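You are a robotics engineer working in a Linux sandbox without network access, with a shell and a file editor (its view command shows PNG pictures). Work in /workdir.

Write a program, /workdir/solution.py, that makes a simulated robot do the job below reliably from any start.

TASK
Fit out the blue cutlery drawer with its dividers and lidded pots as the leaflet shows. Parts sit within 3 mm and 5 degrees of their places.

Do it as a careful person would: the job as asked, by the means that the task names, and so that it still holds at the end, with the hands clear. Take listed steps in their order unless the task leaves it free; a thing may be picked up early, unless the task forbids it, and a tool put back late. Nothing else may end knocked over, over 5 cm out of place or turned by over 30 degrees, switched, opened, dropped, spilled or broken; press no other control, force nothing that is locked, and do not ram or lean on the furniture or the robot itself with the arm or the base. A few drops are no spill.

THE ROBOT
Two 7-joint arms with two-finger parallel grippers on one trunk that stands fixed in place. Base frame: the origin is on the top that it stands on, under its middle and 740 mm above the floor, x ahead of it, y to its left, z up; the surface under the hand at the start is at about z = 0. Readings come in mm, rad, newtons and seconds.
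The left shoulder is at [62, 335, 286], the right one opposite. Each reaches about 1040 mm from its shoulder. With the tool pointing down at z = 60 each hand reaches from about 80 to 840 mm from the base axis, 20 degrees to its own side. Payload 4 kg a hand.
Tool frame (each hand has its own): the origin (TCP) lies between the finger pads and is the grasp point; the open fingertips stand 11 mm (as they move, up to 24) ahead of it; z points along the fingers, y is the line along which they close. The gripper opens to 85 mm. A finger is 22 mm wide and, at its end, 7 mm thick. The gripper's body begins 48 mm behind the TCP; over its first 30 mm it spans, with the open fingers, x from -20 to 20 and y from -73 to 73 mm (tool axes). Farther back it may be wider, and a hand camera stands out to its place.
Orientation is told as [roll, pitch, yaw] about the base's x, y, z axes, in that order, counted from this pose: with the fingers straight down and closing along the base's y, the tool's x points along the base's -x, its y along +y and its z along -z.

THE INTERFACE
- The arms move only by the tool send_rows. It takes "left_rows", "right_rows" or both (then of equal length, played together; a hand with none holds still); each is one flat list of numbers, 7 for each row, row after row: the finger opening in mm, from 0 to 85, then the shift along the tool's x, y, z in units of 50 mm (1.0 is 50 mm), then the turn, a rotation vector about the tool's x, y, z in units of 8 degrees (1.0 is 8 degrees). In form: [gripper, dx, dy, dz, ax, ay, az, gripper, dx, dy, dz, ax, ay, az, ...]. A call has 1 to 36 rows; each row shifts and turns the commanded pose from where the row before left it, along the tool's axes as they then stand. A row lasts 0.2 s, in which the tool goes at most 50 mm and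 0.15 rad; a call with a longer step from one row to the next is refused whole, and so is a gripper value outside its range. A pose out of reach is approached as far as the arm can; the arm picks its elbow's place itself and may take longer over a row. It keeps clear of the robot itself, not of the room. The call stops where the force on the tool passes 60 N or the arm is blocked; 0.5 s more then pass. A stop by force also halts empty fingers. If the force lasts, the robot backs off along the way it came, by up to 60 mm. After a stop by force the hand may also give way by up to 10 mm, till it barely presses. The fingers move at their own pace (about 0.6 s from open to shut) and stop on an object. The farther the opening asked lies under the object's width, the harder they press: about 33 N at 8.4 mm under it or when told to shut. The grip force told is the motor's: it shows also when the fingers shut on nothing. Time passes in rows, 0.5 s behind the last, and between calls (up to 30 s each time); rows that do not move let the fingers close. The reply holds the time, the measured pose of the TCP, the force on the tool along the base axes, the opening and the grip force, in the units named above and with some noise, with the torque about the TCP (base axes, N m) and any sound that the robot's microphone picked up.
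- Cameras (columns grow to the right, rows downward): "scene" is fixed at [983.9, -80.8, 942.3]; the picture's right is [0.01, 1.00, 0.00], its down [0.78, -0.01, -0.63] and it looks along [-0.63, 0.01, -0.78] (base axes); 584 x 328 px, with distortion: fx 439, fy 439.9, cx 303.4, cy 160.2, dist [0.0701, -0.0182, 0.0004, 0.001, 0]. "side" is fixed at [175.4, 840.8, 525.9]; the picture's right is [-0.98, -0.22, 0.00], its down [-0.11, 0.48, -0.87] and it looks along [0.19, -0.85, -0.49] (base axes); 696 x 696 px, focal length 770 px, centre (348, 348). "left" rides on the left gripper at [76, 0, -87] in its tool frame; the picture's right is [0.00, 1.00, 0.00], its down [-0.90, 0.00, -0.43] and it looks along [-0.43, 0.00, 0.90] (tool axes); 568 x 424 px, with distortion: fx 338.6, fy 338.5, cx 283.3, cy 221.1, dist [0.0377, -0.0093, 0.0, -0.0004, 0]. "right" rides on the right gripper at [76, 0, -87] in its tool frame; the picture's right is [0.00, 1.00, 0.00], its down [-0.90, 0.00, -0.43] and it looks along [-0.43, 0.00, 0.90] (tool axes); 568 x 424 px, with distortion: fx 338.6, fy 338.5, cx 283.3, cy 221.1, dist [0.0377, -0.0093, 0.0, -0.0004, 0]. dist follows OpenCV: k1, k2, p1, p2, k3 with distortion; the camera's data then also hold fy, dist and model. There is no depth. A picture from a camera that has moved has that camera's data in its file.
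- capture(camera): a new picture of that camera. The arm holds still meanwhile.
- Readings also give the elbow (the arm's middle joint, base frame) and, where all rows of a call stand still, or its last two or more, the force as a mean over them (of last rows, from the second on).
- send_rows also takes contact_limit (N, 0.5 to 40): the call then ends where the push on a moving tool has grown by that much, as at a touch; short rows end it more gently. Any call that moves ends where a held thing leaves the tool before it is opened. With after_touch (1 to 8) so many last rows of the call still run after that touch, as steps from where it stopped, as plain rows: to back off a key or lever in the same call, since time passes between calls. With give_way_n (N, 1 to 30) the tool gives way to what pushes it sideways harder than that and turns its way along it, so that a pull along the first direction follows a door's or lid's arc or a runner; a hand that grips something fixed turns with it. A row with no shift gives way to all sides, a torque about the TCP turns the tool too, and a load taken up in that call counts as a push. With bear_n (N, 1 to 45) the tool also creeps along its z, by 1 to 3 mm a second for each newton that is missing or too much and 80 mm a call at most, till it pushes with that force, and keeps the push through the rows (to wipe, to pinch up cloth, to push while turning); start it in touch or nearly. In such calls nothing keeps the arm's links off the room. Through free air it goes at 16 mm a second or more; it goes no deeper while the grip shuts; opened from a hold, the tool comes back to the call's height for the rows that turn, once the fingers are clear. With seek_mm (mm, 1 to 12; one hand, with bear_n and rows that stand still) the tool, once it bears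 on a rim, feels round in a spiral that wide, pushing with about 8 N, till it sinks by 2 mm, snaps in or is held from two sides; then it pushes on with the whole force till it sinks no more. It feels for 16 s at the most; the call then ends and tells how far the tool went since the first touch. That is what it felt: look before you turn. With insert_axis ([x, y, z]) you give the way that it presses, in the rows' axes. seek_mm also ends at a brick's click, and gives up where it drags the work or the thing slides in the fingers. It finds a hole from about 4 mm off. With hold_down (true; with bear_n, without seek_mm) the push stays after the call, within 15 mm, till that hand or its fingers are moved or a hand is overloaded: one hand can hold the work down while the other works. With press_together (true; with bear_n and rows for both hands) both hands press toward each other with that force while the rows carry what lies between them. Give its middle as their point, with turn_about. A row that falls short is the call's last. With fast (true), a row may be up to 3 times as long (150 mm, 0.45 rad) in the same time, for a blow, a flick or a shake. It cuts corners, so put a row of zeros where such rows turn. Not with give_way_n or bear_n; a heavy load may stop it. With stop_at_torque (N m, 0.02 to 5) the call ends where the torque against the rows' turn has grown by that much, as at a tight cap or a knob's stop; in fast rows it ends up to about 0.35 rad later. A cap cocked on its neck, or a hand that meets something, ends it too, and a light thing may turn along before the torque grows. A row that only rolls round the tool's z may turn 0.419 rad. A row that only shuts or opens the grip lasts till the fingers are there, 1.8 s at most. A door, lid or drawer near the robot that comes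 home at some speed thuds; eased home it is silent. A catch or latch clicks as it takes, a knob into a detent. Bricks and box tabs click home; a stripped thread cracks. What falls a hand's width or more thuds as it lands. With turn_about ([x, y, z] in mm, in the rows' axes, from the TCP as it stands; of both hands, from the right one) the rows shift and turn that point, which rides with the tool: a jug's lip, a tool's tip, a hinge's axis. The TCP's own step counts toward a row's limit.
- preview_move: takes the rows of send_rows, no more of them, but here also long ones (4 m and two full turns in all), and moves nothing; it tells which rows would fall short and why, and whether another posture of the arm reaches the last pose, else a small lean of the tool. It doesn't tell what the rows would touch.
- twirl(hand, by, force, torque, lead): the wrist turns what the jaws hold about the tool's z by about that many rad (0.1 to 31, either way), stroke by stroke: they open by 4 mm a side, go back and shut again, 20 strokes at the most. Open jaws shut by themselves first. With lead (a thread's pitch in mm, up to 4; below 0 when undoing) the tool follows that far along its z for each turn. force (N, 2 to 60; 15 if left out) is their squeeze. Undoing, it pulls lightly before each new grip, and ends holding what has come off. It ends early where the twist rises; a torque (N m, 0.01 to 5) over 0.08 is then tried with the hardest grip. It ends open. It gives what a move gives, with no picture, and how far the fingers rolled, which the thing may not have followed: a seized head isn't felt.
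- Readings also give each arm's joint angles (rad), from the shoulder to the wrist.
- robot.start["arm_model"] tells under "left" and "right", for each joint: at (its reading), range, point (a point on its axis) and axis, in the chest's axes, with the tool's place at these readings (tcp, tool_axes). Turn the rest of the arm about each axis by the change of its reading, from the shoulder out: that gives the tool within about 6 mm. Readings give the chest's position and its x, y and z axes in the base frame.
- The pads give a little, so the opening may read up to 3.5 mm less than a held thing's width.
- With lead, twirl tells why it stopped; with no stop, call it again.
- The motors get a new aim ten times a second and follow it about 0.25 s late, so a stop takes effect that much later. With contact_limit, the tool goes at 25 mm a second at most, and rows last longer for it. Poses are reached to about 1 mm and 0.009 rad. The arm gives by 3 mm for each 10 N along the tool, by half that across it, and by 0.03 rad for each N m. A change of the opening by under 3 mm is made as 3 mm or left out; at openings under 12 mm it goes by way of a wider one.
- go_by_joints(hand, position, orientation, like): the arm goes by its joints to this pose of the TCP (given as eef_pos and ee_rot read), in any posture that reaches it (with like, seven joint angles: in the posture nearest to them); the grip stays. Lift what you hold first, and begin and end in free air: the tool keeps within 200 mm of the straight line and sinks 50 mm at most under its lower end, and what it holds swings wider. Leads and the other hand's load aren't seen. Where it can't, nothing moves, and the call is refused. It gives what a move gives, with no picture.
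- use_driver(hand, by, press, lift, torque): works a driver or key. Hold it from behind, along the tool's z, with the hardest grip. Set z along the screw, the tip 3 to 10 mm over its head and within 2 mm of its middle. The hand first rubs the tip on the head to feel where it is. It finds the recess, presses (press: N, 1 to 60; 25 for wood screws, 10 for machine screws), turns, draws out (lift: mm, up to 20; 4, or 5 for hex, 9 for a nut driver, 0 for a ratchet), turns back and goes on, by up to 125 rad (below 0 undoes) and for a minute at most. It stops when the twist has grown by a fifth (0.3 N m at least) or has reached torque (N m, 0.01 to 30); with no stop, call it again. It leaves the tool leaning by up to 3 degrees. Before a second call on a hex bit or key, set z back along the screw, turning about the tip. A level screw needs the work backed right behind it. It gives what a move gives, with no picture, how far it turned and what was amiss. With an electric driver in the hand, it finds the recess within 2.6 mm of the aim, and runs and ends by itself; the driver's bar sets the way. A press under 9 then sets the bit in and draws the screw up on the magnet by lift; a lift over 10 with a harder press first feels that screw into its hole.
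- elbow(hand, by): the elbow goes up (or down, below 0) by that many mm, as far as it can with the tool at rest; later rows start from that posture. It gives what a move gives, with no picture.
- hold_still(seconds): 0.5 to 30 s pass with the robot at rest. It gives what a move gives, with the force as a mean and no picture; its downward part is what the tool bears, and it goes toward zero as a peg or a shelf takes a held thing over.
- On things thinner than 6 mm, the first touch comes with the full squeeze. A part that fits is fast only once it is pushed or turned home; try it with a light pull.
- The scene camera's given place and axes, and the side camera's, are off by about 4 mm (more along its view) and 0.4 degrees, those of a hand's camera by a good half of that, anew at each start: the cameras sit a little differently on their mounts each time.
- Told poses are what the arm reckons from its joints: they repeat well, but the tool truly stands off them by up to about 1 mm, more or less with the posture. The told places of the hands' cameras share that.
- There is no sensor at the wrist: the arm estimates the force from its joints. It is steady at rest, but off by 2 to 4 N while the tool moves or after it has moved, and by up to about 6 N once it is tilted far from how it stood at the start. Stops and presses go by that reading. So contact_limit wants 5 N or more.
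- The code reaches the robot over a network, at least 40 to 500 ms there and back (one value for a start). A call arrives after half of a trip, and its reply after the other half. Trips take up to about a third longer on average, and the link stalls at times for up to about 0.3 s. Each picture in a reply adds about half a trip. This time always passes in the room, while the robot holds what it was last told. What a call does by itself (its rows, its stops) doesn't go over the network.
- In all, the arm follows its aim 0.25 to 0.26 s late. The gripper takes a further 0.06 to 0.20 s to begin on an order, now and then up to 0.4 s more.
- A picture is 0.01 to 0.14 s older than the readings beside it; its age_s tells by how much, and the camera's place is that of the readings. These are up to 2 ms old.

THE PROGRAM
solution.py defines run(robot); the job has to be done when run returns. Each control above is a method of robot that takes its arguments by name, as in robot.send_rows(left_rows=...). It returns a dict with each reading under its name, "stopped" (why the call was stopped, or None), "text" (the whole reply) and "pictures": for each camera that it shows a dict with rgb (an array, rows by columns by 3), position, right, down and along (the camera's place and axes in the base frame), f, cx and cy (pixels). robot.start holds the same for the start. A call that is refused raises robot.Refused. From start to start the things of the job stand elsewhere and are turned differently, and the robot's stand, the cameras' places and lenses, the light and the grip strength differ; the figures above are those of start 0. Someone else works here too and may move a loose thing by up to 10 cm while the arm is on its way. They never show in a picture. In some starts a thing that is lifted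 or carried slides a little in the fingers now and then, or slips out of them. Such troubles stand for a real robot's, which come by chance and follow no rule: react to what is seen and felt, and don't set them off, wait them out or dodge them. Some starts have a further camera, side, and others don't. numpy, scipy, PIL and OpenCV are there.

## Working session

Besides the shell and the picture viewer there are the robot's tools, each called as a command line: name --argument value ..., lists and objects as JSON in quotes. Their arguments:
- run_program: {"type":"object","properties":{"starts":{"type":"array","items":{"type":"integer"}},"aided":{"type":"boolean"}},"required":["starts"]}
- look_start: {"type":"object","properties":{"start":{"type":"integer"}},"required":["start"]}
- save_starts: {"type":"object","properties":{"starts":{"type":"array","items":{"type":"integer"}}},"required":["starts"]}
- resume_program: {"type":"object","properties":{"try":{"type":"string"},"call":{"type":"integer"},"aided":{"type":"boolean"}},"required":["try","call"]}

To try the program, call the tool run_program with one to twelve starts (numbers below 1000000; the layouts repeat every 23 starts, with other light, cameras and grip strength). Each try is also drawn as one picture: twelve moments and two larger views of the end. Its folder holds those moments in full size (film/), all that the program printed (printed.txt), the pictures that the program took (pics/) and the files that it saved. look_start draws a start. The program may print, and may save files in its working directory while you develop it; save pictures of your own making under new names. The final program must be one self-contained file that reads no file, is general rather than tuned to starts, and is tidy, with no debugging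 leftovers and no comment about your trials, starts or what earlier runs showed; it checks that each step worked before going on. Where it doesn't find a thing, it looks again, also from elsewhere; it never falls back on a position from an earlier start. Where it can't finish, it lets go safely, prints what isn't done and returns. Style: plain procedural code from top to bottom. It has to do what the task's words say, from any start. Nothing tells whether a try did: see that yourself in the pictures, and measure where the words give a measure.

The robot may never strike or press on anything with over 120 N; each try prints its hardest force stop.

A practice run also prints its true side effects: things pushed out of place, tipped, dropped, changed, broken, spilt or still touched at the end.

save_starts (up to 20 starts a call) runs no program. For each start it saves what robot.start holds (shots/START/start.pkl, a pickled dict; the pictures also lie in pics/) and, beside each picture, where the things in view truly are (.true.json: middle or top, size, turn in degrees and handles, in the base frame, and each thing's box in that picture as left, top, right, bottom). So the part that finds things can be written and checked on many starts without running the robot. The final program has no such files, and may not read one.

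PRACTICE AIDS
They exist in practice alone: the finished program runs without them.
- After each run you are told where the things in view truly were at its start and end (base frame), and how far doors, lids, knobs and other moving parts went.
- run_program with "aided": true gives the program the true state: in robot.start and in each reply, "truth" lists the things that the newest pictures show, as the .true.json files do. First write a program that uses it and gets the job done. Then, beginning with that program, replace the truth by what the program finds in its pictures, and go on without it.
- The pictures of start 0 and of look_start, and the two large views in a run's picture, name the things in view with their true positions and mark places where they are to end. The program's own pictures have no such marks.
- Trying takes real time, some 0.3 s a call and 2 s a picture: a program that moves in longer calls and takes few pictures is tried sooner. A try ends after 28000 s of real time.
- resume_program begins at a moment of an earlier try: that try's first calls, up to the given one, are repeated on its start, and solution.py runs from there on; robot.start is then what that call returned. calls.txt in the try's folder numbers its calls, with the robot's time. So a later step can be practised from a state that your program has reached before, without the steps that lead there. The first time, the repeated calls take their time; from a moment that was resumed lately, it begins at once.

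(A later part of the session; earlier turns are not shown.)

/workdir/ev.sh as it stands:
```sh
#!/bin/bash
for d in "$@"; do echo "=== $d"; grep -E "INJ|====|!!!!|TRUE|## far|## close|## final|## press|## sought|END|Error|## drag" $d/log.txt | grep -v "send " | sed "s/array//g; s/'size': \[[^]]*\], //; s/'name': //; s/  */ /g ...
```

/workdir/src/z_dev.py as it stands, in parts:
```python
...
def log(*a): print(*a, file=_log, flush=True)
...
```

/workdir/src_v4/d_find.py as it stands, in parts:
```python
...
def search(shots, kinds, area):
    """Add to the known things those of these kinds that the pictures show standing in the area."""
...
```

```bash
cd /workdir; ls runs | tail -13; grep -h "## final" runs/023_*/log.txt | grep -E "pot|lid" | awk '{print}' | cut -c1-100 | head -60
```

```text
022_start111
023_start112
023_start113
023_start114
023_start115
023_start116
023_start117
023_start118
023_start119
023_start120
023_start121
023_start122
023_start123
  ## final pot heading 90 [0.73 2.17 0.00 | 0.0 0.0 0.5]
  ## final pot heading 90 [0.79 1.13 0.00 | 0.0 0.0 0.1]
  ## final lid heading 67 [1.35 2.64 0.00 | 0.0 0.0 1.3]
  ## final lid heading 67 [1.34 1.86 0.00 | 0.0 0.0 -1.3]
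  ## final pot heading 90 [0.25 0.98 0.00 | 0.0 0.0 5.3]
  ## final pot heading -90 [0.11 -0.15 0.00 | 0.0 0.0 -0.6]
  ## final lid heading 23 [1.46 1.53 0.00 | 0.0 0.0 2.3]
  ## final lid heading 68 [0.53 0.80 0.00 | 0.0 0.0 9.8]
  ## final pot heading 90 [-0.33 0.84 0.00 | 0.0 0.0 2.7]
  ## final pot heading -91 [-0.94 -0.85 0.00 | 0.0 0.0 -3.1]
  ## final lid heading 68 [0.66 2.21 0.00 | 0.0 0.0 -2.3]
  ## final lid heading 68 [0.12 0.92 0.00 | 0.0 0.0 2.6]
  ## final pot heading 90 [1.06 1.21 0.00 | 0.0 0.0 1.4]
  ## final pot heading 90 [-0.28 0.51 0.00 | 0.0 0.0 3.9]
  ## final lid heading 67 [1.46 1.80 0.00 | 0.0 0.0 -9.0]
  ## final lid heading 68 [-0.05 1.03 0.00 | 0.0 0.0 0.3]
  ## final pot heading 90 [0.09 -0.23 0.00 | 0.0 0.0 3.9]
  ## final pot heading 90 [0.01 -0.44 0.00 | 0.0 0.0 2.8]
  ## final lid heading 68 [0.02 0.54 0.00 | 0.0 0.0 -3.1]
  ## final lid heading 22 [0.79 -0.10 0.00 | 0.0 0.0 2.0]
  ## final pot heading 90 [0.95 0.74 0.00 | 0.0 0.0 2.4]
  ## final pot heading 90 [0.81 1.21 0.00 | 0.0 0.0 9.8]
  ## final lid heading 68 [0.83 0.99 0.00 | 0.0 0.0 -3.6]
  ## final lid heading -68 [0.25 1.48 0.00 | 0.0 0.0 5.1]
  ## final pot heading 90 [0.59 2.41 0.00 | 0.0 0.0 -2.0]
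  ## final pot heading 90 [-0.19 1.28 0.00 | 0.0 0.0 -0.4]
  ## final lid heading 22 [1.36 2.54 0.00 | 0.0 0.0 -5.8]
  ## final lid heading 67 [-0.11 1.79 0.00 | 0.0 0.0 -1.2]
  ## final pot heading 90 [-0.00 1.18 0.00 | 0.0 0.0 1.0]
  ## final pot heading 89 [-0.01 0.30 0.00 | 0.0 0.0 -6.1]
  ## final lid heading 67 [0.69 1.92 0.00 | 0.0 0.0 -6.4]
  ## final lid heading 22 [0.58 0.54 0.00 | 0.0 0.0 -3.4]
  ## final pot heading 90 [-0.23 1.09 0.00 | 0.0 0.0 -1.6]
  ## final pot heading 90 [0.56 1.21 0.00 | 0.0 0.0 3.0]
  ## final lid heading 69 [-0.47 2.31 0.00 | 0.0 0.0 3.0]
  ## final lid heading -67 [-0.23 0.69 0.00 | 0.0 0.0 13.3]
  ## final pot heading 90 [0.40 1.31 0.00 | 0.0 0.0 0.9]
  ## final pot heading 90 [0.19 0.73 0.00 | 0.0 0.0 -0.8]
  ## final lid heading 67 [0.32 1.83 0.00 | 0.0 0.0 -8.4]
  ## final lid heading 23 [1.54 0.72 0.00 | 0.0 0.0 9.2]
  ## final pot heading 90 [0.07 1.02 0.00 | 0.0 0.0 3.2]
  ## final pot heading 90 [-0.22 0.89 0.00 | 0.0 0.0 -1.1]
  ## final lid heading 67 [-0.38 1.81 0.00 | 0.0 0.0 -1.5]
  ## final lid heading 22 [0.49 1.43 0.00 | 0.0 0.0 -0.1]
  ## final pot heading 90 [0.43 1.37 0.00 | 0.0 0.0 0.0]
  ## final pot heading 90 [0.09 1.65 0.00 | 0.0 0.0 -1.5]
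  ## final lid heading 67 [0.32 2.47 0.00 | 0.0 0.0 -7.6]
  ## final lid heading 68 [0.39 0.72 0.00 | 0.0 0.0 12.0]
```

```bash
cd /workdir; W=170 ./ev.sh runs/023_start118 runs/023_start114 runs/023_start116
```

```text
=== runs/023_start118
==== take cross divider [309.97 444.80 -0.64 | 1.4 1.5 -0.9] left tool [310.03 444.75 38.64] z [-0. 0. -1.] width 9 call 80
 ## final cross divider heading -90 [-0.14 -0.08 0.00 | 0.0 0.0 -0.0]
==== take long divider [309.65 399.79 -0.68 | -0.3 -0.1 -1.2] left tool [309.65 399.8 38.6 ] z [ 0. -0. -1.] width 9 call 116
 ## final long divider heading -1 [-0.01 0.34 0.00 | 0.0 0.0 -0.0]
==== take long divider [309.62 354.63 -0.38 | -0.5 0.8 -0.9] left tool [309.65 354.65 38.9 ] z [-0. -0. -1.] width 9 call 156
!!!! TROUBLE the hand was stopped on its way call 174
==== locate long divider [306.2 240.9 25. ] call 176
 ## far/close 4 0.93 room 0.3 [306.23 255.92 0.61 | -2.6 -2.3 -7.8]
 ## far/close 8 0.94 room 0.1 [306.21 256.05 0.46 | -0.3 -2.3 -7.5]
==== take long divider [306.22 256.11 0.19 | -1.1 -1.3 -6.9] left tool [306.17 256.15 39.47] z [ 0. -0. -1.] width 9 call 211
!!!! TROUBLE the long divider could not be lifted call 225
==== locate long divider [305.8 256.2 25. ] call 227
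 ## far/close 4 0.93 room 0.7 [306.34 255.80 0.76 | -4.0 -0.5 -7.9]
 ## far/close 8 0.93 room 0.3 [306.40 256.02 0.49 | -1.1 -1.3 -7.8]
==== take long divider [306.62 256.12 0.11 | -2.8 0.0 -7.4] left tool [306.62 256.23 39.4 ] z [-0. -0. -1.] width 9 call 263
 ## final long divider heading -0 [0.07 0.26 0.00 | 0.0 0.0 -0.0]
==== take long divider [309.79 309.43 -0.37 | -4.2 0.0 -0.4] left tool [309.79 309.59 38.91] z [-0. -0. -1.] width 9 call 298
 ## final long divider heading -0 [0.05 -0.32 0.00 | 0.0 0.0 -0.0]
==== take short divider [269.91 -300.44 -0.29 | 0.8 1.5 1567.0] left tool [ 269.97 -300.42 42.99] z [-0. -0. -1.] width 9 call 335
 ## final short divider heading -90 [-0.16 0.01 0.00 | 0.0 0.0 -0.0]
==== take short divider [219.73 -300.37 -0.19 | 0.7 1.3 1562.9] left tool [ 219.82 -295.88 45.11] z [-0. -0.26 -0.97] width 9 call 371
 ## press True 
 ## final short divider heading -90 [0.12 -0.00 0.00 | 0.0 0.0 0.0]
==== take pot [326.51 -403.02 -0.43 | -3.5 3.1 904.1] right tool [ 326.59 -402.71 71.24] z [-0. -0. -1.] width 57 call 410
!!!! TROUBLE the pot could not be lifted call 422
==== locate pot [ 326.1 -400.9 25. ] call 424
 ## far/close 4 0.96 room 0.9 [329.99 -407.77 1.26 | -1.7 10.4 960.1]
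 ## far/close 8 0.96 room -0.2 [329.81 -407.89 0.30 | -10.5 10.1 963.0]
==== take pot [330.04 -407.14 -0.29 | -4.6 -1.8 964.2] right tool [ 329.78 -406.92 71.38] z [ 0. -0. -1.] width 57 call 462
 ## final pot heading 90 [0.59 2.41 0.00 | 0.0 0.0 -2.0]
==== take pot [216.94 -432.59 -0.08 | -3.0 0.1 127.8] right tool [ 219.55 -432.03 73.44] z [-0.21 -0.03 -0.98] width 57 call 498
 ## final pot heading 90 [-0.19 1.28 0.00 | 0.0 0.0 -0.4]
==== take lid [448.97 -234.18 -0.11 | 0.1 0.9 587.8] right tool [ 449. -234.17 36.66] z [-0. -0. -1.] width 16 call 533
 ## final lid heading 22 [1.36 2.54 0.00 | 0.0 0.0 -5.8]
==== take lid [25.39 -229.74 -0.10 | -0.4 -0.3 651.2] right tool [ 17.46 -225.13 38.8 ] z [ 0.46 -0.27 -0.85] width 16 call 566
 ## press False 
!!!! TROUBLE the lid is not down in its place call 601
==== locate lid [ 188.25 -103.29 25. ] call 601
 ## far/close 4 0.90 room -1.0 [192.71 -103.16 70.95 | -134.3 -101.3 1596.2]
 ## far/close 8 0.90 room 0.3 [193.04 -102.71 71.35 | -104.7 -96.7 1593.1]
==== plan 2.1s lid call 635 [('left', ([ 0. , 0. , 36.26]), ([-0., -0., -1.]), ([0., 1., 0.]), 'w 16 o 36 c 7.3'), None] False [352.19 -226.32 0.00 | 0.0 0.0 1565.4]
==== take lid [193.04 -102.71 71.35 | -104.7 -96.7 1593.1] left tool [ 188.42 -102.58 107.32] z [ 0.13 -0. -0.99] width 16 call 635
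!!!! TROUBLE the lid could not be lifted call 649
==== locate lid [ 171.4 -104.7 25. ] call 651
 ## far/close 4 0.90 room -2.0 [185.37 -101.52 66.84 | -15.6 -32.6 -10.4]
 ## far/close 8 0.94 room -1.9 [185.53 -101.25 67.28 | 1.3 -4.5 -15.0]
==== plan 0.9s lid call 686 [('left', ([ 0. , -0. , 36.26]), ([ 0., 0., -1.]), ([-1., -0., -0.]), 'w 16 o 36 c 7.2'), None] False [352.19 -226.32 0.00 | 0.0 0.0 -5.4]
==== take lid [185.53 -101.25 67.28 | 1.3 -4.5 -15.0] left tool [ 185.37 -101.3 103.54] z [ 0. 0. -1.] width 16 call 686
==== take lid [352.26 -227.36 -0.11 | 0.9 -0.2 -10.6] right tool [ 352.25 -227.39 36.65] z [ 0. 0. -1.] width 16 call 712
 ## final lid heading 67 [-0.11 1.79 0.00 | 0.0 0.0 -1.2]
END 0 undone
=== runs/023_start114
==== take cross divider [360.81 445.68 -0.80 | 2.6 -1.6 -2.5] left tool [360.75 445.57 38.48] z [ 0. 0. -1.] width 9 call 80
 ## final cross divider heading -90 [-0.01 0.15 0.00 | 0.0 0.0 0.0]
==== take long divider [360.37 310.17 -0.39 | -4.5 -0.3 -1.4] left tool [360.36 310.34 38.89] z [ 0. -0. -1.] width 9 call 116
 ## final long divider heading 0 [0.02 0.62 0.00 | 0.0 0.0 0.0]
==== take long divider [360.23 355.30 -0.49 | 0.1 0.7 -1.3] left tool [360.26 355.3 38.79] z [-0. 0. -1.] width 9 call 152
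 ## final long divider heading 0 [-0.02 0.13 0.00 | 0.0 0.0 0.0]
==== take long divider [360.27 400.67 -0.83 | 2.0 -1.7 -3.3] left tool [360.2 400.59 38.45] z [ 0. 0. -1.] width 9 call 190
 ## press True 
 ## final long divider heading 0 [0.01 -0.12 0.00 | 0.0 0.0 -0.0]
==== take short divider [319.68 -300.00 -0.29 | 0.7 1.5 1572.1] right tool [ 319.74 -299.98 42.99] z [-0. -0. -1.] width 9 call 231
 ## final short divider heading 91 [-0.11 0.00 0.00 | 0.0 0.0 -0.0]
==== take short divider [269.75 -300.27 -0.24 | 0.2 1.5 1573.3] left tool [ 269.79 -298.72 43.9 ] z [-0. -0.09 -1. ] width 9 call 272
!!!! TROUBLE the short divider does not go in call 303
==== locate short divider [ 270.5 -297.5 25. ] call 309
 ## far/close 4 0.96 room -0.7 [269.95 -299.86 -0.52 | 0.6 7.8 1572.5]
 ## far/close 8 0.96 room -0.4 [269.97 -299.82 -0.32 | 1.7 4.1 1576.7]
==== take short divider [270.07 -300.00 -0.09 | 1.1 0.2 1582.9] left tool [ 270.08 -298.52 44.06] z [ 0. -0.09 -1. ] width 9 call 350
 ## final short divider heading -90 [-0.22 -0.00 0.00 | 0.0 0.0 -0.0]
==== take pot [496.61 -403.54 -0.06 | -3.5 0.1 1004.0] right tool [ 496.5 -403.33 71.62] z [ 0. -0. -1.] width 57 call 385
 ## final pot heading 90 [-0.33 0.84 0.00 | 0.0 0.0 2.7]
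==== take pot [116.11 -176.86 -0.15 | -2.5 1.7 64.3] left tool [ 116.11 -174.92 72.86] z [ 0.01 -0.14 -0.99] width 57 call 422
 ## press True 
 ## final pot heading -91 [-0.94 -0.85 0.00 | 0.0 0.0 -3.1]
==== take lid [376.91 -418.71 -0.31 | -0.2 0.2 665.4] right tool [ 376.92 -418.7 36.45] z [-0. -0. -1.] width 16 call 460
 ## final lid heading 68 [0.66 2.21 0.00 | 0.0 0.0 -2.3]
==== take lid [236.77 -376.75 -0.29 | -0.4 -0.7 1512.3] right tool [ 239.97 -378.32 38.23] z [-0.19 0.09 -0.98] width 16 call 497
 ## final lid heading 68 [0.12 0.92 0.00 | 0.0 0.0 2.6]
END 0 undone
=== runs/023_start116
==== take cross divider [360.45 395.07 -0.31 | 3.4 0.4 0.1] left tool [360.47 394.94 38.97] z [-0. 0. -1.] width 9 call 80
 ## press True 
 ## final cross divider heading -90 [0.02 0.09 0.00 | 0.0 0.0 -0.0]
==== take long divider [360.24 260.37 0.16 | -2.5 0.7 -0.1] left tool [360.27 260.47 39.44] z [-0. -0. -1.] width 9 call 123
 ## final long divider heading 0 [-0.03 0.61 0.00 | 0.0 0.0 -0.0]
==== take long divider [360.35 305.07 -0.01 | 4.6 1.1 0.2] left tool [360.39 304.89 39.27] z [-0. 0. -1.] width 9 call 159
 ## press True 
 ## final long divider heading -0 [-0.01 -0.06 0.00 | 0.0 0.0 0.0]
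==== take long divider [360.39 350.41 -0.52 | -0.6 0.1 -0.5] left tool [360.39 350.43 38.76] z [-0. -0. -1.] width 9 call 202
 ## press True 
 ## final long divider heading 0 [0.02 -0.18 0.00 | 0.0 0.0 0.0]
==== take short divider [319.83 -350.97 0.14 | -1.2 0.4 1568.6] right tool [ 319.81 -350.93 43.42] z [ 0. -0. -1.] width 9 call 245
 ## press True 
 ## final short divider heading 89 [0.01 -0.00 0.00 | 0.0 0.0 0.0]
==== take short divider [269.43 -351.03 0.03 | -0.1 1.2 1572.2] left tool [ 269.46 -346.52 45.33] z [-0. -0.26 -0.97] width 9 call 290
 ## final short divider heading -90 [0.24 0.03 0.00 | 0.0 0.0 -0.0]
==== take pot [494.85 -323.21 -0.26 | 0.4 -2.6 943.5] right tool [ 494.71 -323.32 71.41] z [ 0. 0. -1.] width 57 call 325
 ## press True 
 ## final pot heading 90 [0.09 -0.23 0.00 | 0.0 0.0 3.9]
==== take pot [482.47 -422.95 0.01 | -2.9 0.9 528.0] right tool [ 482.47 -422.73 71.68] z [-0. -0. -1.] width 57 call 364
 ## final pot heading 90 [0.01 -0.44 0.00 | 0.0 0.0 2.8]
==== take lid [320.40 -470.13 0.14 | -0.3 -0.5 980.9] right tool [ 320.39 -470.13 36.91] z [ 0. -0. -1.] width 16 call 400
 ## final lid heading 68 [0.02 0.54 0.00 | 0.0 0.0 -3.1]
==== take lid [512.37 -590.85 0.07 | -0.3 -0.1 490.9] right tool [ 512.36 -590.84 36.83] z [ 0. -0. -1.] width 16 call 436
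 ## final lid heading 22 [0.79 -0.10 0.00 | 0.0 0.0 2.0]
END 0 undone
```

```bash
cd /workdir; cat > t43.py <<'EOF'
import re,glob,sys,numpy as np
np.set_printoptions(precision=2,suppress=True,linewidth=200)
def v(l): return np.array([float(x) for x in re.search(r'\[([^\]]*)\]$',l.strip()).group(1).replace('|','').split()])
R={}
for f in sorted(glob.glob('runs/%s*/log.txt'%sys.argv[1])):
    for blk in open(f).read().split('==== take ')[1:]:
        L=blk.split('\n');g=lambda k:[v(l) for l in L if l.startswith('  ## '+k)]
        fin=[l for l in L if '## final' in l]
        if not fin or not g('aim') : continue
        kind=blk.split(' [')[0];h=np.radians(float(fin[0].split('heading ')[1].split()[0]));hand=L[0].split('] ')[1].split()[0]
        Rm=np.array([[np.cos(h),np.sin(h)],[np.sin(h),-np.cos(h)]])
        a,d,fi=g('aim')[-1],g('down')[-1],v(fin[0]);held=g('held')
        R.setdefault((kind,hand),[]).append([*Rm@a[:2],*Rm@d[:2],d[2],*Rm@fi[:2],*Rm@(fi-d)[:2],*held[0][:3],*held[-1][:3]])
print('aim(2) down(3) final(2) final-down(2) held0(3) heldlast(3)')
for k,x in R.items():
    x=np.array(x);print(k,len(x));print('  ',x.mean(0));print('  ',x.std(0))
EOF
python t43.py 023
```

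```text
aim(2) down(3) final(2) final-down(2) held0(3) heldlast(3)
('cross divider', 'left') 12
   [ 0.07  0.01  0.29  0.06 -0.02 -0.02  0.   -0.32 -0.05 -0.14  0.03 -0.19 -0.14 -0.19 -2.02]
   [0.39 0.27 0.48 0.13 0.75 0.12 0.14 0.38 0.1  0.3  0.14 0.43 0.31 0.18 2.38]
('long divider', 'left') 36
   [-0.01 -0.05  0.12 -0.03 -0.04  0.01 -0.06 -0.12 -0.03 -0.11 -0.06  0.01 -0.11  0.01 -1.64]
   [0.46 0.41 0.45 0.31 1.87 0.04 0.36 0.45 0.32 0.46 0.15 0.43 0.46 0.16 3.72]
('short divider', 'left') 16
   [ 0.02  0.06  0.21 -0.33 -0.28 -0.   -0.09 -0.21  0.25  0.12  0.21 -0.16  0.12  0.19 -1.3 ]
   [0.3  0.4  0.61 0.28 0.98 0.02 0.17 0.6  0.23 0.35 0.18 0.4  0.35 0.16 1.91]
('short divider', 'right') 8
   [ 0.02  0.02 -0.44  0.3   1.02 -0.02  0.09  0.41 -0.2   0.18 -0.26 -0.28  0.17 -0.23 -1.08]
   [0.43 0.32 0.37 0.34 1.06 0.02 0.31 0.38 0.46 0.35 0.34 0.43 0.36 0.35 2.2 ]
('pot', 'right') 22
   [ 0.03  0.07  0.3   0.16 -0.14  1.03  0.26  0.72  0.1   0.16  0.09 -0.23  0.11  0.02 -1.27]
   [0.49 0.34 0.47 0.39 0.39 0.63 0.41 0.55 0.3  0.4  0.45 0.4  0.33 0.38 2.17]
('lid', 'right') 22
   [ 0.32 -0.34  0.73 -0.33 -0.68  1.58 -0.32  0.84  0.   -0.04  0.25 -0.1   0.05  0.28 -0.68]
   [0.5  0.48 0.58 0.57 0.28 0.67 0.62 0.4  0.28 0.28 0.4  0.32 0.47 0.4  1.79]
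('pot', 'left') 2
   [-0.13  0.08  0.42 -0.39 -3.12  0.51  0.41  0.09  0.8  -0.41  0.03 -0.47  0.29  0.58 -3.66]
   [0.34 0.2  0.18 0.08 2.79 0.36 0.52 0.54 0.6  0.36 0.23 0.07 1.08 0.36 3.25]
('lid', 'left') 2
   [-0.62 -0.67 -2.58 -0.12 -1.94 -1.   -0.42  1.58 -0.31 -0.23 -0.27 -0.11 -0.44  0.04 -1.87]
   [0.05 0.1  0.18 0.65 0.6  0.28 0.36 0.46 0.28 0.46 0.13 0.48 0.14 0.45 1.27]
```

```bash
cd /workdir; grep -nE "## drawer|====|press|STOP" runs/023_start116/log.txt | cut -c1-210 | head -70
```

```text
81:  ## drawer 0.74 [-0.19 0.83 0.00 | 0.0 0.0 -0.8]
82:==== take cross divider [360.45 395.07 -0.31 | 3.4 0.4 0.1] left tool [360.47 394.94  38.97] z [-0.  0. -1.] width 9 call 80
113:  ## drawer 0.86 [0.14 0.48 0.00 | 0.0 0.0 -0.6]
120:111 201.7 l send 28 {'contact_limit': 10} [270.2, -49.2, 54.1] [0.0, 0.003, 1.567] F [-1.1, -0.8, 2.1] 9.2 STOP stopped in row 27 (left hand): the force on the tool changed by as much as was asked; the comm
126:116 213.6 l send 33 {'contact_limit': 10} [270.2, -75.2, 78.1] [0.0, 0.003, 1.567] F [-0.8, -1.9, 1.1] 0.0 STOP stopped in row 31 (left hand): the force on the tool changed by as much as was asked; the comm
128:  ## press True 
130:  ## drawer 0.76 [-0.18 -0.23 0.00 | 0.0 0.0 0.3]
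138:  ## drawer 0.86 [0.01 -0.86 0.00 | 0.0 0.0 -2.3]
139:==== take long divider [360.24 260.37 0.16 | -2.5 0.7 -0.1] left tool [360.27 260.47  39.44] z [-0. -0. -1.] width 9 call 123
167:  ## drawer 0.73 [-0.20 -0.13 0.00 | 0.0 0.0 0.6]
179:  ## drawer 0.84 [-0.07 0.09 0.00 | 0.0 0.0 0.7]
187:  ## drawer 0.88 [0.51 0.38 0.00 | 0.0 0.0 0.7]
188:==== take long divider [360.35 305.07 -0.01 | 4.6 1.1 0.2] left tool [360.39 304.89  39.27] z [-0.  0. -1.] width 9 call 159
218:  ## drawer -1.00 [-0.39 0.23 0.00 | 0.0 0.0 0.3]
225:189 312.9 l send 25 {'contact_limit': 10} [340.0, -49.9, 50.3] [0.002, -0.005, 3.142] F [-1.1, -0.9, 0.0] 8.7 STOP stopped in row 25 (left hand): the force on the tool changed by as much as was asked; the c
232:195 342.6 l send 33 {'contact_limit': 10} [341.4, -50.5, 78.0] [-0.001, 0.009, 3.138] F [-1.9, 0.1, 0.1] 0.0 STOP stopped in row 33 (left hand): the force on the tool changed by as much as was asked; the co
234:  ## press True 
236:  ## drawer 0.82 [1.16 -0.02 0.00 | 0.0 0.0 0.7]
244:  ## drawer 0.66 [0.19 0.09 0.00 | 0.0 0.0 0.4]
245:==== take long divider [360.39 350.41 -0.52 | -0.6 0.1 -0.5] left tool [360.39 350.43  38.76] z [-0. -0. -1.] width 9 call 202
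275:  ## drawer 0.90 [0.05 -0.21 0.00 | 0.0 0.0 -0.5]
282:232 390.9 l send 26 {'contact_limit': 10} [341.4, 19.0, 47.6] [0.0, 0.0, -3.138] F [-1.1, -0.7, -0.3] 8.7 STOP stopped in row 26 (left hand): the force on the tool changed by as much as was asked; the comma
288:237 402.7 l send 32 {'contact_limit': 10} [341.5, 18.6, 78.1] [0.002, 0.002, -3.138] F [-2.8, -1.2, 3.1] 0.0 STOP stopped in row 31 (left hand): the force on the tool changed by as much as was asked; the co
290:  ## press True 
292:  ## drawer 0.83 [-0.02 0.36 0.00 | 0.0 0.0 1.5]
301:  ## drawer 0.85 [0.19 -1.01 0.00 | 0.0 0.0 -0.9]
302:==== take short divider [319.83 -350.97 0.14 | -1.2 0.4 1568.6] right tool [ 319.81 -350.93   43.42] z [ 0. -0. -1.] width 9 call 245
333:  ## drawer 0.81 [-0.07 -0.07 0.00 | 0.0 0.0 0.4]
340:276 466.2 r send 24 {'contact_limit': 10} [387.0, 52.7, 56.0] [0.0, 0.007, -1.562] F [0.1, -2.3, 1.2] 8.7 STOP stopped in row 23 (right hand): the force on the tool changed by as much as was asked; the comm
347:282 495.4 r send 33 {'contact_limit': 10} [386.1, 47.4, 77.5] [-0.007, -0.018, -1.583] F [0.1, -1.4, 2.3] 0.0 STOP stopped in row 31 (right hand): the force on the tool changed by as much as was asked; the 
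349:  ## press True 
351:  ## drawer 0.82 [0.82 -1.52 0.00 | 0.0 0.0 1.2]
360:  ## drawer 0.73 [0.08 1.98 0.00 | 0.0 0.0 -4.0]
361:==== take short divider [269.43 -351.03 0.03 | -0.1 1.2 1572.2] left tool [ 269.46 -346.52   45.33] z [-0.   -0.26 -0.97] width 9 call 290
388:  ## drawer -1.00 [-0.51 0.38 0.00 | 0.0 0.0 0.4]
395:317 548.4 l send 25 {'contact_limit': 10} [387.7, -11.0, 53.7] [-0.002, 0.269, 1.567] F [-1.5, -2.2, -0.9] 8.7 STOP stopped in row 25 (left hand): the force on the tool changed by as much as was asked; the 
400:  ## drawer 0.50 [0.50 -0.14 0.00 | 0.0 0.0 -0.7]
408:  ## drawer 0.85 [-0.32 -1.46 0.00 | 0.0 0.0 4.3]
409:==== take pot [494.85 -323.21 -0.26 | 0.4 -2.6 943.5] right tool [ 494.71 -323.32   71.41] z [ 0.  0. -1.] width 57 call 325
437:  ## drawer -1.00 [-0.16 -0.79 0.00 | 0.0 0.0 -1.2]
444:353 605.7 r send 27 {'contact_limit': 10} [237.8, -87.0, 85.5] [-0.002, -0.002, -1.567] F [0.4, -2.3, 0.5] 56.8 STOP stopped in row 25 (right hand): the force on the tool changed by as much as was asked; th
450:358 617.7 r send 33 {'contact_limit': 10} [236.9, -87.4, 94.2] [-0.001, -0.002, -1.569] F [-1.0, -2.9, -0.4] 45.9 STOP stopped in row 32 (right hand): the force on the tool changed by as much as was asked; 
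452:  ## press True 
454:  ## drawer 0.85 [0.26 1.04 0.00 | 0.0 0.0 -1.0]
461:  ## drawer 0.86 [0.06 -0.32 0.00 | 0.0 0.0 -0.2]
462:==== take pot [482.47 -422.95 0.01 | -2.9 0.9 528.0] right tool [ 482.47 -422.73   71.68] z [-0. -0. -1.] width 57 call 364
491:  ## drawer 0.84 [-0.41 -0.41 0.00 | 0.0 0.0 1.0]
498:393 664.0 r send 25 {'contact_limit': 10} [237.3, -156.0, 80.1] [-0.004, -0.007, -1.571] F [-0.1, -0.5, 2.8] 56.8 STOP stopped in row 25 (right hand): the force on the tool changed by as much as was asked; 
503:  ## drawer 0.90 [0.11 0.16 0.00 | 0.0 0.0 -1.4]
510:  ## drawer 0.72 [0.19 0.19 0.00 | 0.0 0.0 1.4]
511:==== take lid [320.40 -470.13 0.14 | -0.3 -0.5 980.9] right tool [ 320.39 -470.13   36.91] z [ 0. -0. -1.] width 16 call 400
540:  ## drawer 0.81 [-0.16 0.18 0.00 | 0.0 0.0 0.3]
552:  ## drawer 0.77 [0.04 -0.37 0.00 | 0.0 0.0 0.3]
559:  ## drawer 0.68 [-0.28 0.68 0.00 | 0.0 0.0 -1.4]
560:==== take lid [512.37 -590.85 0.07 | -0.3 -0.1 490.9] right tool [ 512.36 -590.84   36.83] z [ 0. -0. -1.] width 16 call 436
591:  ## drawer 0.71 [0.03 -0.03 0.00 | 0.0 0.0 -0.6]
596:465 754.6 r send 2 {'contact_limit': 10} [237.3, -156.2, 103.4] [0.0, 0.0, -2.749] F [0.6, -0.4, 1.5] 14.8 STOP stopped in row 2 (right hand): the force on the tool changed by as much as was asked; the comm
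601:  ## drawer 0.85 [0.24 0.19 0.00 | 0.0 0.0 0.8]
```

```bash
cd /workdir; sed -n '216,238p;330,352p;386,401p' runs/023_start116/log.txt | cut -c1-420; grep -c seek_mm runs/02[23]_*/log.txt
```

```text
183 look left
  ## held 0.98 slid -0.0 [-0.30 -0.17 0.25 | -0.0 4.6 -3.1]
  ## drawer -1.00 [-0.39 0.23 0.00 | 0.0 0.0 0.3]
184 301.5 l go_b 0  [339.5, -49.6, 103.3] [0.003, 0.003, -3.142] F [-1.3, -1.9, 0.4] 8.7  
185 302.3 l go_b 0  [339.6, -49.8, 103.4] [0.003, 0.003, -3.142] F [-1.2, -1.8, 0.4] 8.7  
186 303.1 l go_b 0  [339.4, -50.1, 103.3] [-0.003, 0.01, -3.133] F [-1.0, -1.4, 0.8] 8.7  
187 304.1 l go_b 0  [339.6, -49.5, 102.9] [0.002, 0.003, -3.142] F [-1.4, -1.5, 0.1] 8.7  
  ## aim [-0.17 0.30 55.87 | -2.0 1.6 -3.8]
188 307.1 l send 12 {'contact_limit': 5} [340.2, -49.9, 91.3] [0.002, 0.003, -3.142] F [-1.2, -1.7, 1.4] 8.7  
189 312.9 l send 25 {'contact_limit': 10} [340.0, -49.9, 50.3] [0.002, -0.005, 3.142] F [-1.1, -0.9, 0.0] 8.7 STOP stopped in row 25 (left hand): the force on the tool changed by as much as was asked; the commanded pose now lies on the row's line, as far along as t 
190 330.1 l send 2 {'bear_n': 15, 'seek_mm': 3} [340.0, -49.6, 49.7] [0.01, 0.021, -3.135] F [4.8, -3.1, 6.9] 9.2  left joints allow a turn about the tool's z of: [4.887, -3.142] / the left tool went since the first touch: [-0.3, 0.7, -0.7]
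  ## down [0.94 -0.11 2.68 | -9.9 -16.4 3.1]
191 331.7 l send 1  [340.0, -49.6, 49.6] [0.01, 0.021, -3.137] F [-0.9, -0.1, -0.9] 30.0  
192 333.5 l send 5  [336.6, -46.8, 154.6] [-0.001, 0.009, 3.138] F [-2.5, -1.7, 0.4] 30.0  
193 334.7 l send 1  [336.6, -46.9, 154.5] [-0.001, 0.009, 3.138] F [-2.5, -1.7, 0.4] 0.0  
194 335.5 l send 1  [340.7, -49.6, 131.2] [-0.001, 0.009, 3.138] F [-2.0, -0.9, 0.1] 0.0  
195 342.6 l send 33 {'contact_limit': 10} [341.4, -50.5, 78.0] [-0.001, 0.009, 3.138] F [-1.9, 0.1, 0.1] 0.0 STOP stopped in row 33 (left hand): the force on the tool changed by as much as was asked; the commanded pose now lies on the row's line, as far along as t 
196 344.1 l send 4  [341.7, -49.6, 177.2] [-0.001, 0.009, 3.138] F [-0.3, -1.5, -0.4] 0.0  
  ## press True 
197 look left
  ## drawer 0.82 [1.16 -0.02 0.00 | 0.0 0.0 0.7]
  ## confirm 0.86 [-0.01 -0.06 0.00 | 0.0 0.0 -0.0]
  ## final long divider heading -0 [-0.01 -0.06 0.00 | 0.0 0.0 0.0]
269 454.3 r send 4 {'contact_limit': 8} [386.9, 52.9, 120.1] [0.0, 0.0, -1.569] F [0.2, -1.5, -0.9] 8.7  
270 look right
  ## held 0.90 slid 0.0 [0.24 -0.72 -0.59 | 0.0 -2.6 -2.7]
  ## drawer 0.81 [-0.07 -0.07 0.00 | 0.0 0.0 0.4]
271 455.5 r go_b 0  [386.0, 52.4, 108.0] [0.0, -0.002, -1.569] F [1.1, -2.3, -0.3] 8.7  
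272 456.3 r go_b 0  [386.8, 53.1, 108.3] [0.0, 0.0, -1.569] F [0.6, -2.6, 0.0] 8.7  
273 457.1 r go_b 0  [386.8, 53.3, 108.7] [0.0, 0.009, -1.562] F [1.3, -2.0, 1.4] 8.7  
274 457.9 r go_b 0  [387.0, 53.1, 108.3] [0.0, 0.005, -1.562] F [0.8, -2.5, 0.9] 8.7  
  ## aim [0.39 0.40 56.43 | -0.0 2.4 4.2]
275 461.0 r send 12 {'contact_limit': 5} [386.4, 52.6, 95.7] [0.0, 0.005, -1.562] F [1.2, -2.6, -0.5] 8.7  
276 466.2 r send 24 {'contact_limit': 10} [387.0, 52.7, 56.0] [0.0, 0.007, -1.562] F [0.1, -2.3, 1.2] 8.7 STOP stopped in row 23 (right hand): the force on the tool changed by as much as was asked; the commanded pose now lies on the row's line, as far along as  
277 483.5 r send 2 {'bear_n': 15, 'seek_mm': 3} [387.1, 52.4, 55.5] [-0.007, -0.019, -1.592] F [-7.1, -6.8, 7.2] 9.2  right joints allow a turn about the tool's z of: [4.538, -3.142] / the right tool went since the first touch: [0.3, -0.3, -0.6]
  ## down [0.15 -1.32 3.65 | -7.2 -21.5 -25.8]
278 484.9 r send 1  [387.1, 52.1, 55.5] [-0.007, -0.019, -1.592] F [0.2, -4.6, -1.3] 30.0  
279 486.5 r send 5  [390.4, 52.5, 161.9] [-0.007, -0.018, -1.592] F [4.0, -2.3, -1.3] 30.0  
280 487.7 r send 1  [390.5, 52.7, 161.9] [-0.007, -0.018, -1.583] F [3.4, -3.1, -0.5] 0.0  
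281 488.7 r send 2  [385.4, 48.9, 131.5] [-0.007, -0.018, -1.583] F [0.9, -1.0, 0.0] 0.0  
282 495.4 r send 33 {'contact_limit': 10} [386.1, 47.4, 77.5] [-0.007, -0.018, -1.583] F [0.1, -1.4, 2.3] 0.0 STOP stopped in row 31 (right hand): the force on the tool changed by as much as was asked; the commanded pose now lies on the row's line, as far along as  
283 496.8 r send 4  [385.6, 49.7, 177.3] [-0.007, -0.018, -1.583] F [0.3, -3.7, -0.4] 0.0  
  ## press True 
284 look right
  ## drawer 0.82 [0.82 -1.52 0.00 | 0.0 0.0 1.2]
  ## confirm 0.96 [0.00 0.01 0.00 | 0.0 0.0 -0.0]
311 look left
  ## held 0.89 slid -0.0 [0.04 0.54 0.35 | -0.0 -2.1 1.5]
  ## drawer -1.00 [-0.51 0.38 0.00 | 0.0 0.0 0.4]
312 536.9 l go_b 0  [387.7, -11.1, 108.9] [0.002, 0.265, 1.569] F [-1.9, -0.2, -0.5] 8.7  
313 537.7 l go_b 0  [385.9, -10.8, 108.9] [0.002, 0.265, 1.569] F [-1.7, 0.0, -0.6] 8.7  
314 538.5 l go_b 0  [387.8, -11.1, 108.9] [0.002, 0.265, 1.569] F [-1.6, -0.4, -0.9] 8.7  
315 539.3 l go_b 0  [386.8, -11.5, 110.1] [0.002, 0.265, 1.569] F [-1.3, -0.2, -0.6] 8.7  
  ## aim [-0.33 -0.47 57.17 | 1.9 1.1 -0.2]
316 542.4 l send 12 {'contact_limit': 5} [386.8, -10.8, 97.4] [0.002, 0.265, 1.569] F [-1.4, -1.7, -0.1] 8.7  
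317 548.4 l send 25 {'contact_limit': 10} [387.7, -11.0, 53.7] [-0.002, 0.269, 1.567] F [-1.5, -2.2, -0.9] 8.7 STOP stopped in row 25 (left hand): the force on the tool changed by as much as was asked; the commanded pose now lies on the row's line, as far along as t 
  ## down [0.74 -0.15 0.79 | -1.9 5.1 -1.2]
318 549.6 l send 1  [387.6, -11.0, 53.8] [-0.007, 0.262, 1.567] F [-1.6, -2.5, -1.2] 30.0  
319 551.2 l send 5  [386.9, -10.0, 164.0] [-0.009, 0.262, 1.565] F [-1.6, -2.1, -1.7] 30.0  
320 look left
  ## drawer 0.50 [0.50 -0.14 0.00 | 0.0 0.0 -0.7]
  ## confirm 0.88 [0.03 -0.24 0.00 | 0.0 0.0 -0.0]
runs/022_start100/log.txt:0
runs/022_start101/log.txt:2
runs/022_start102/log.txt:1
runs/022_start103/log.txt:0
runs/022_start104/log.txt:0
runs/022_start105/log.txt:0
runs/022_start106/log.txt:2
runs/022_start107/log.txt:1
runs/022_start108/log.txt:1
runs/022_start109/log.txt:3
runs/022_start110/log.txt:0
runs/022_start111/log.txt:1
runs/023_start112/log.txt:1
runs/023_start113/log.txt:1
runs/023_start114/log.txt:2
runs/023_start115/log.txt:0
runs/023_start116/log.txt:2
runs/023_start117/log.txt:2
runs/023_start118/log.txt:2
runs/023_start119/log.txt:2
runs/023_start120/log.txt:2
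runs/023_start121/log.txt:0
runs/023_start122/log.txt:0
runs/023_start123/log.txt:0
```

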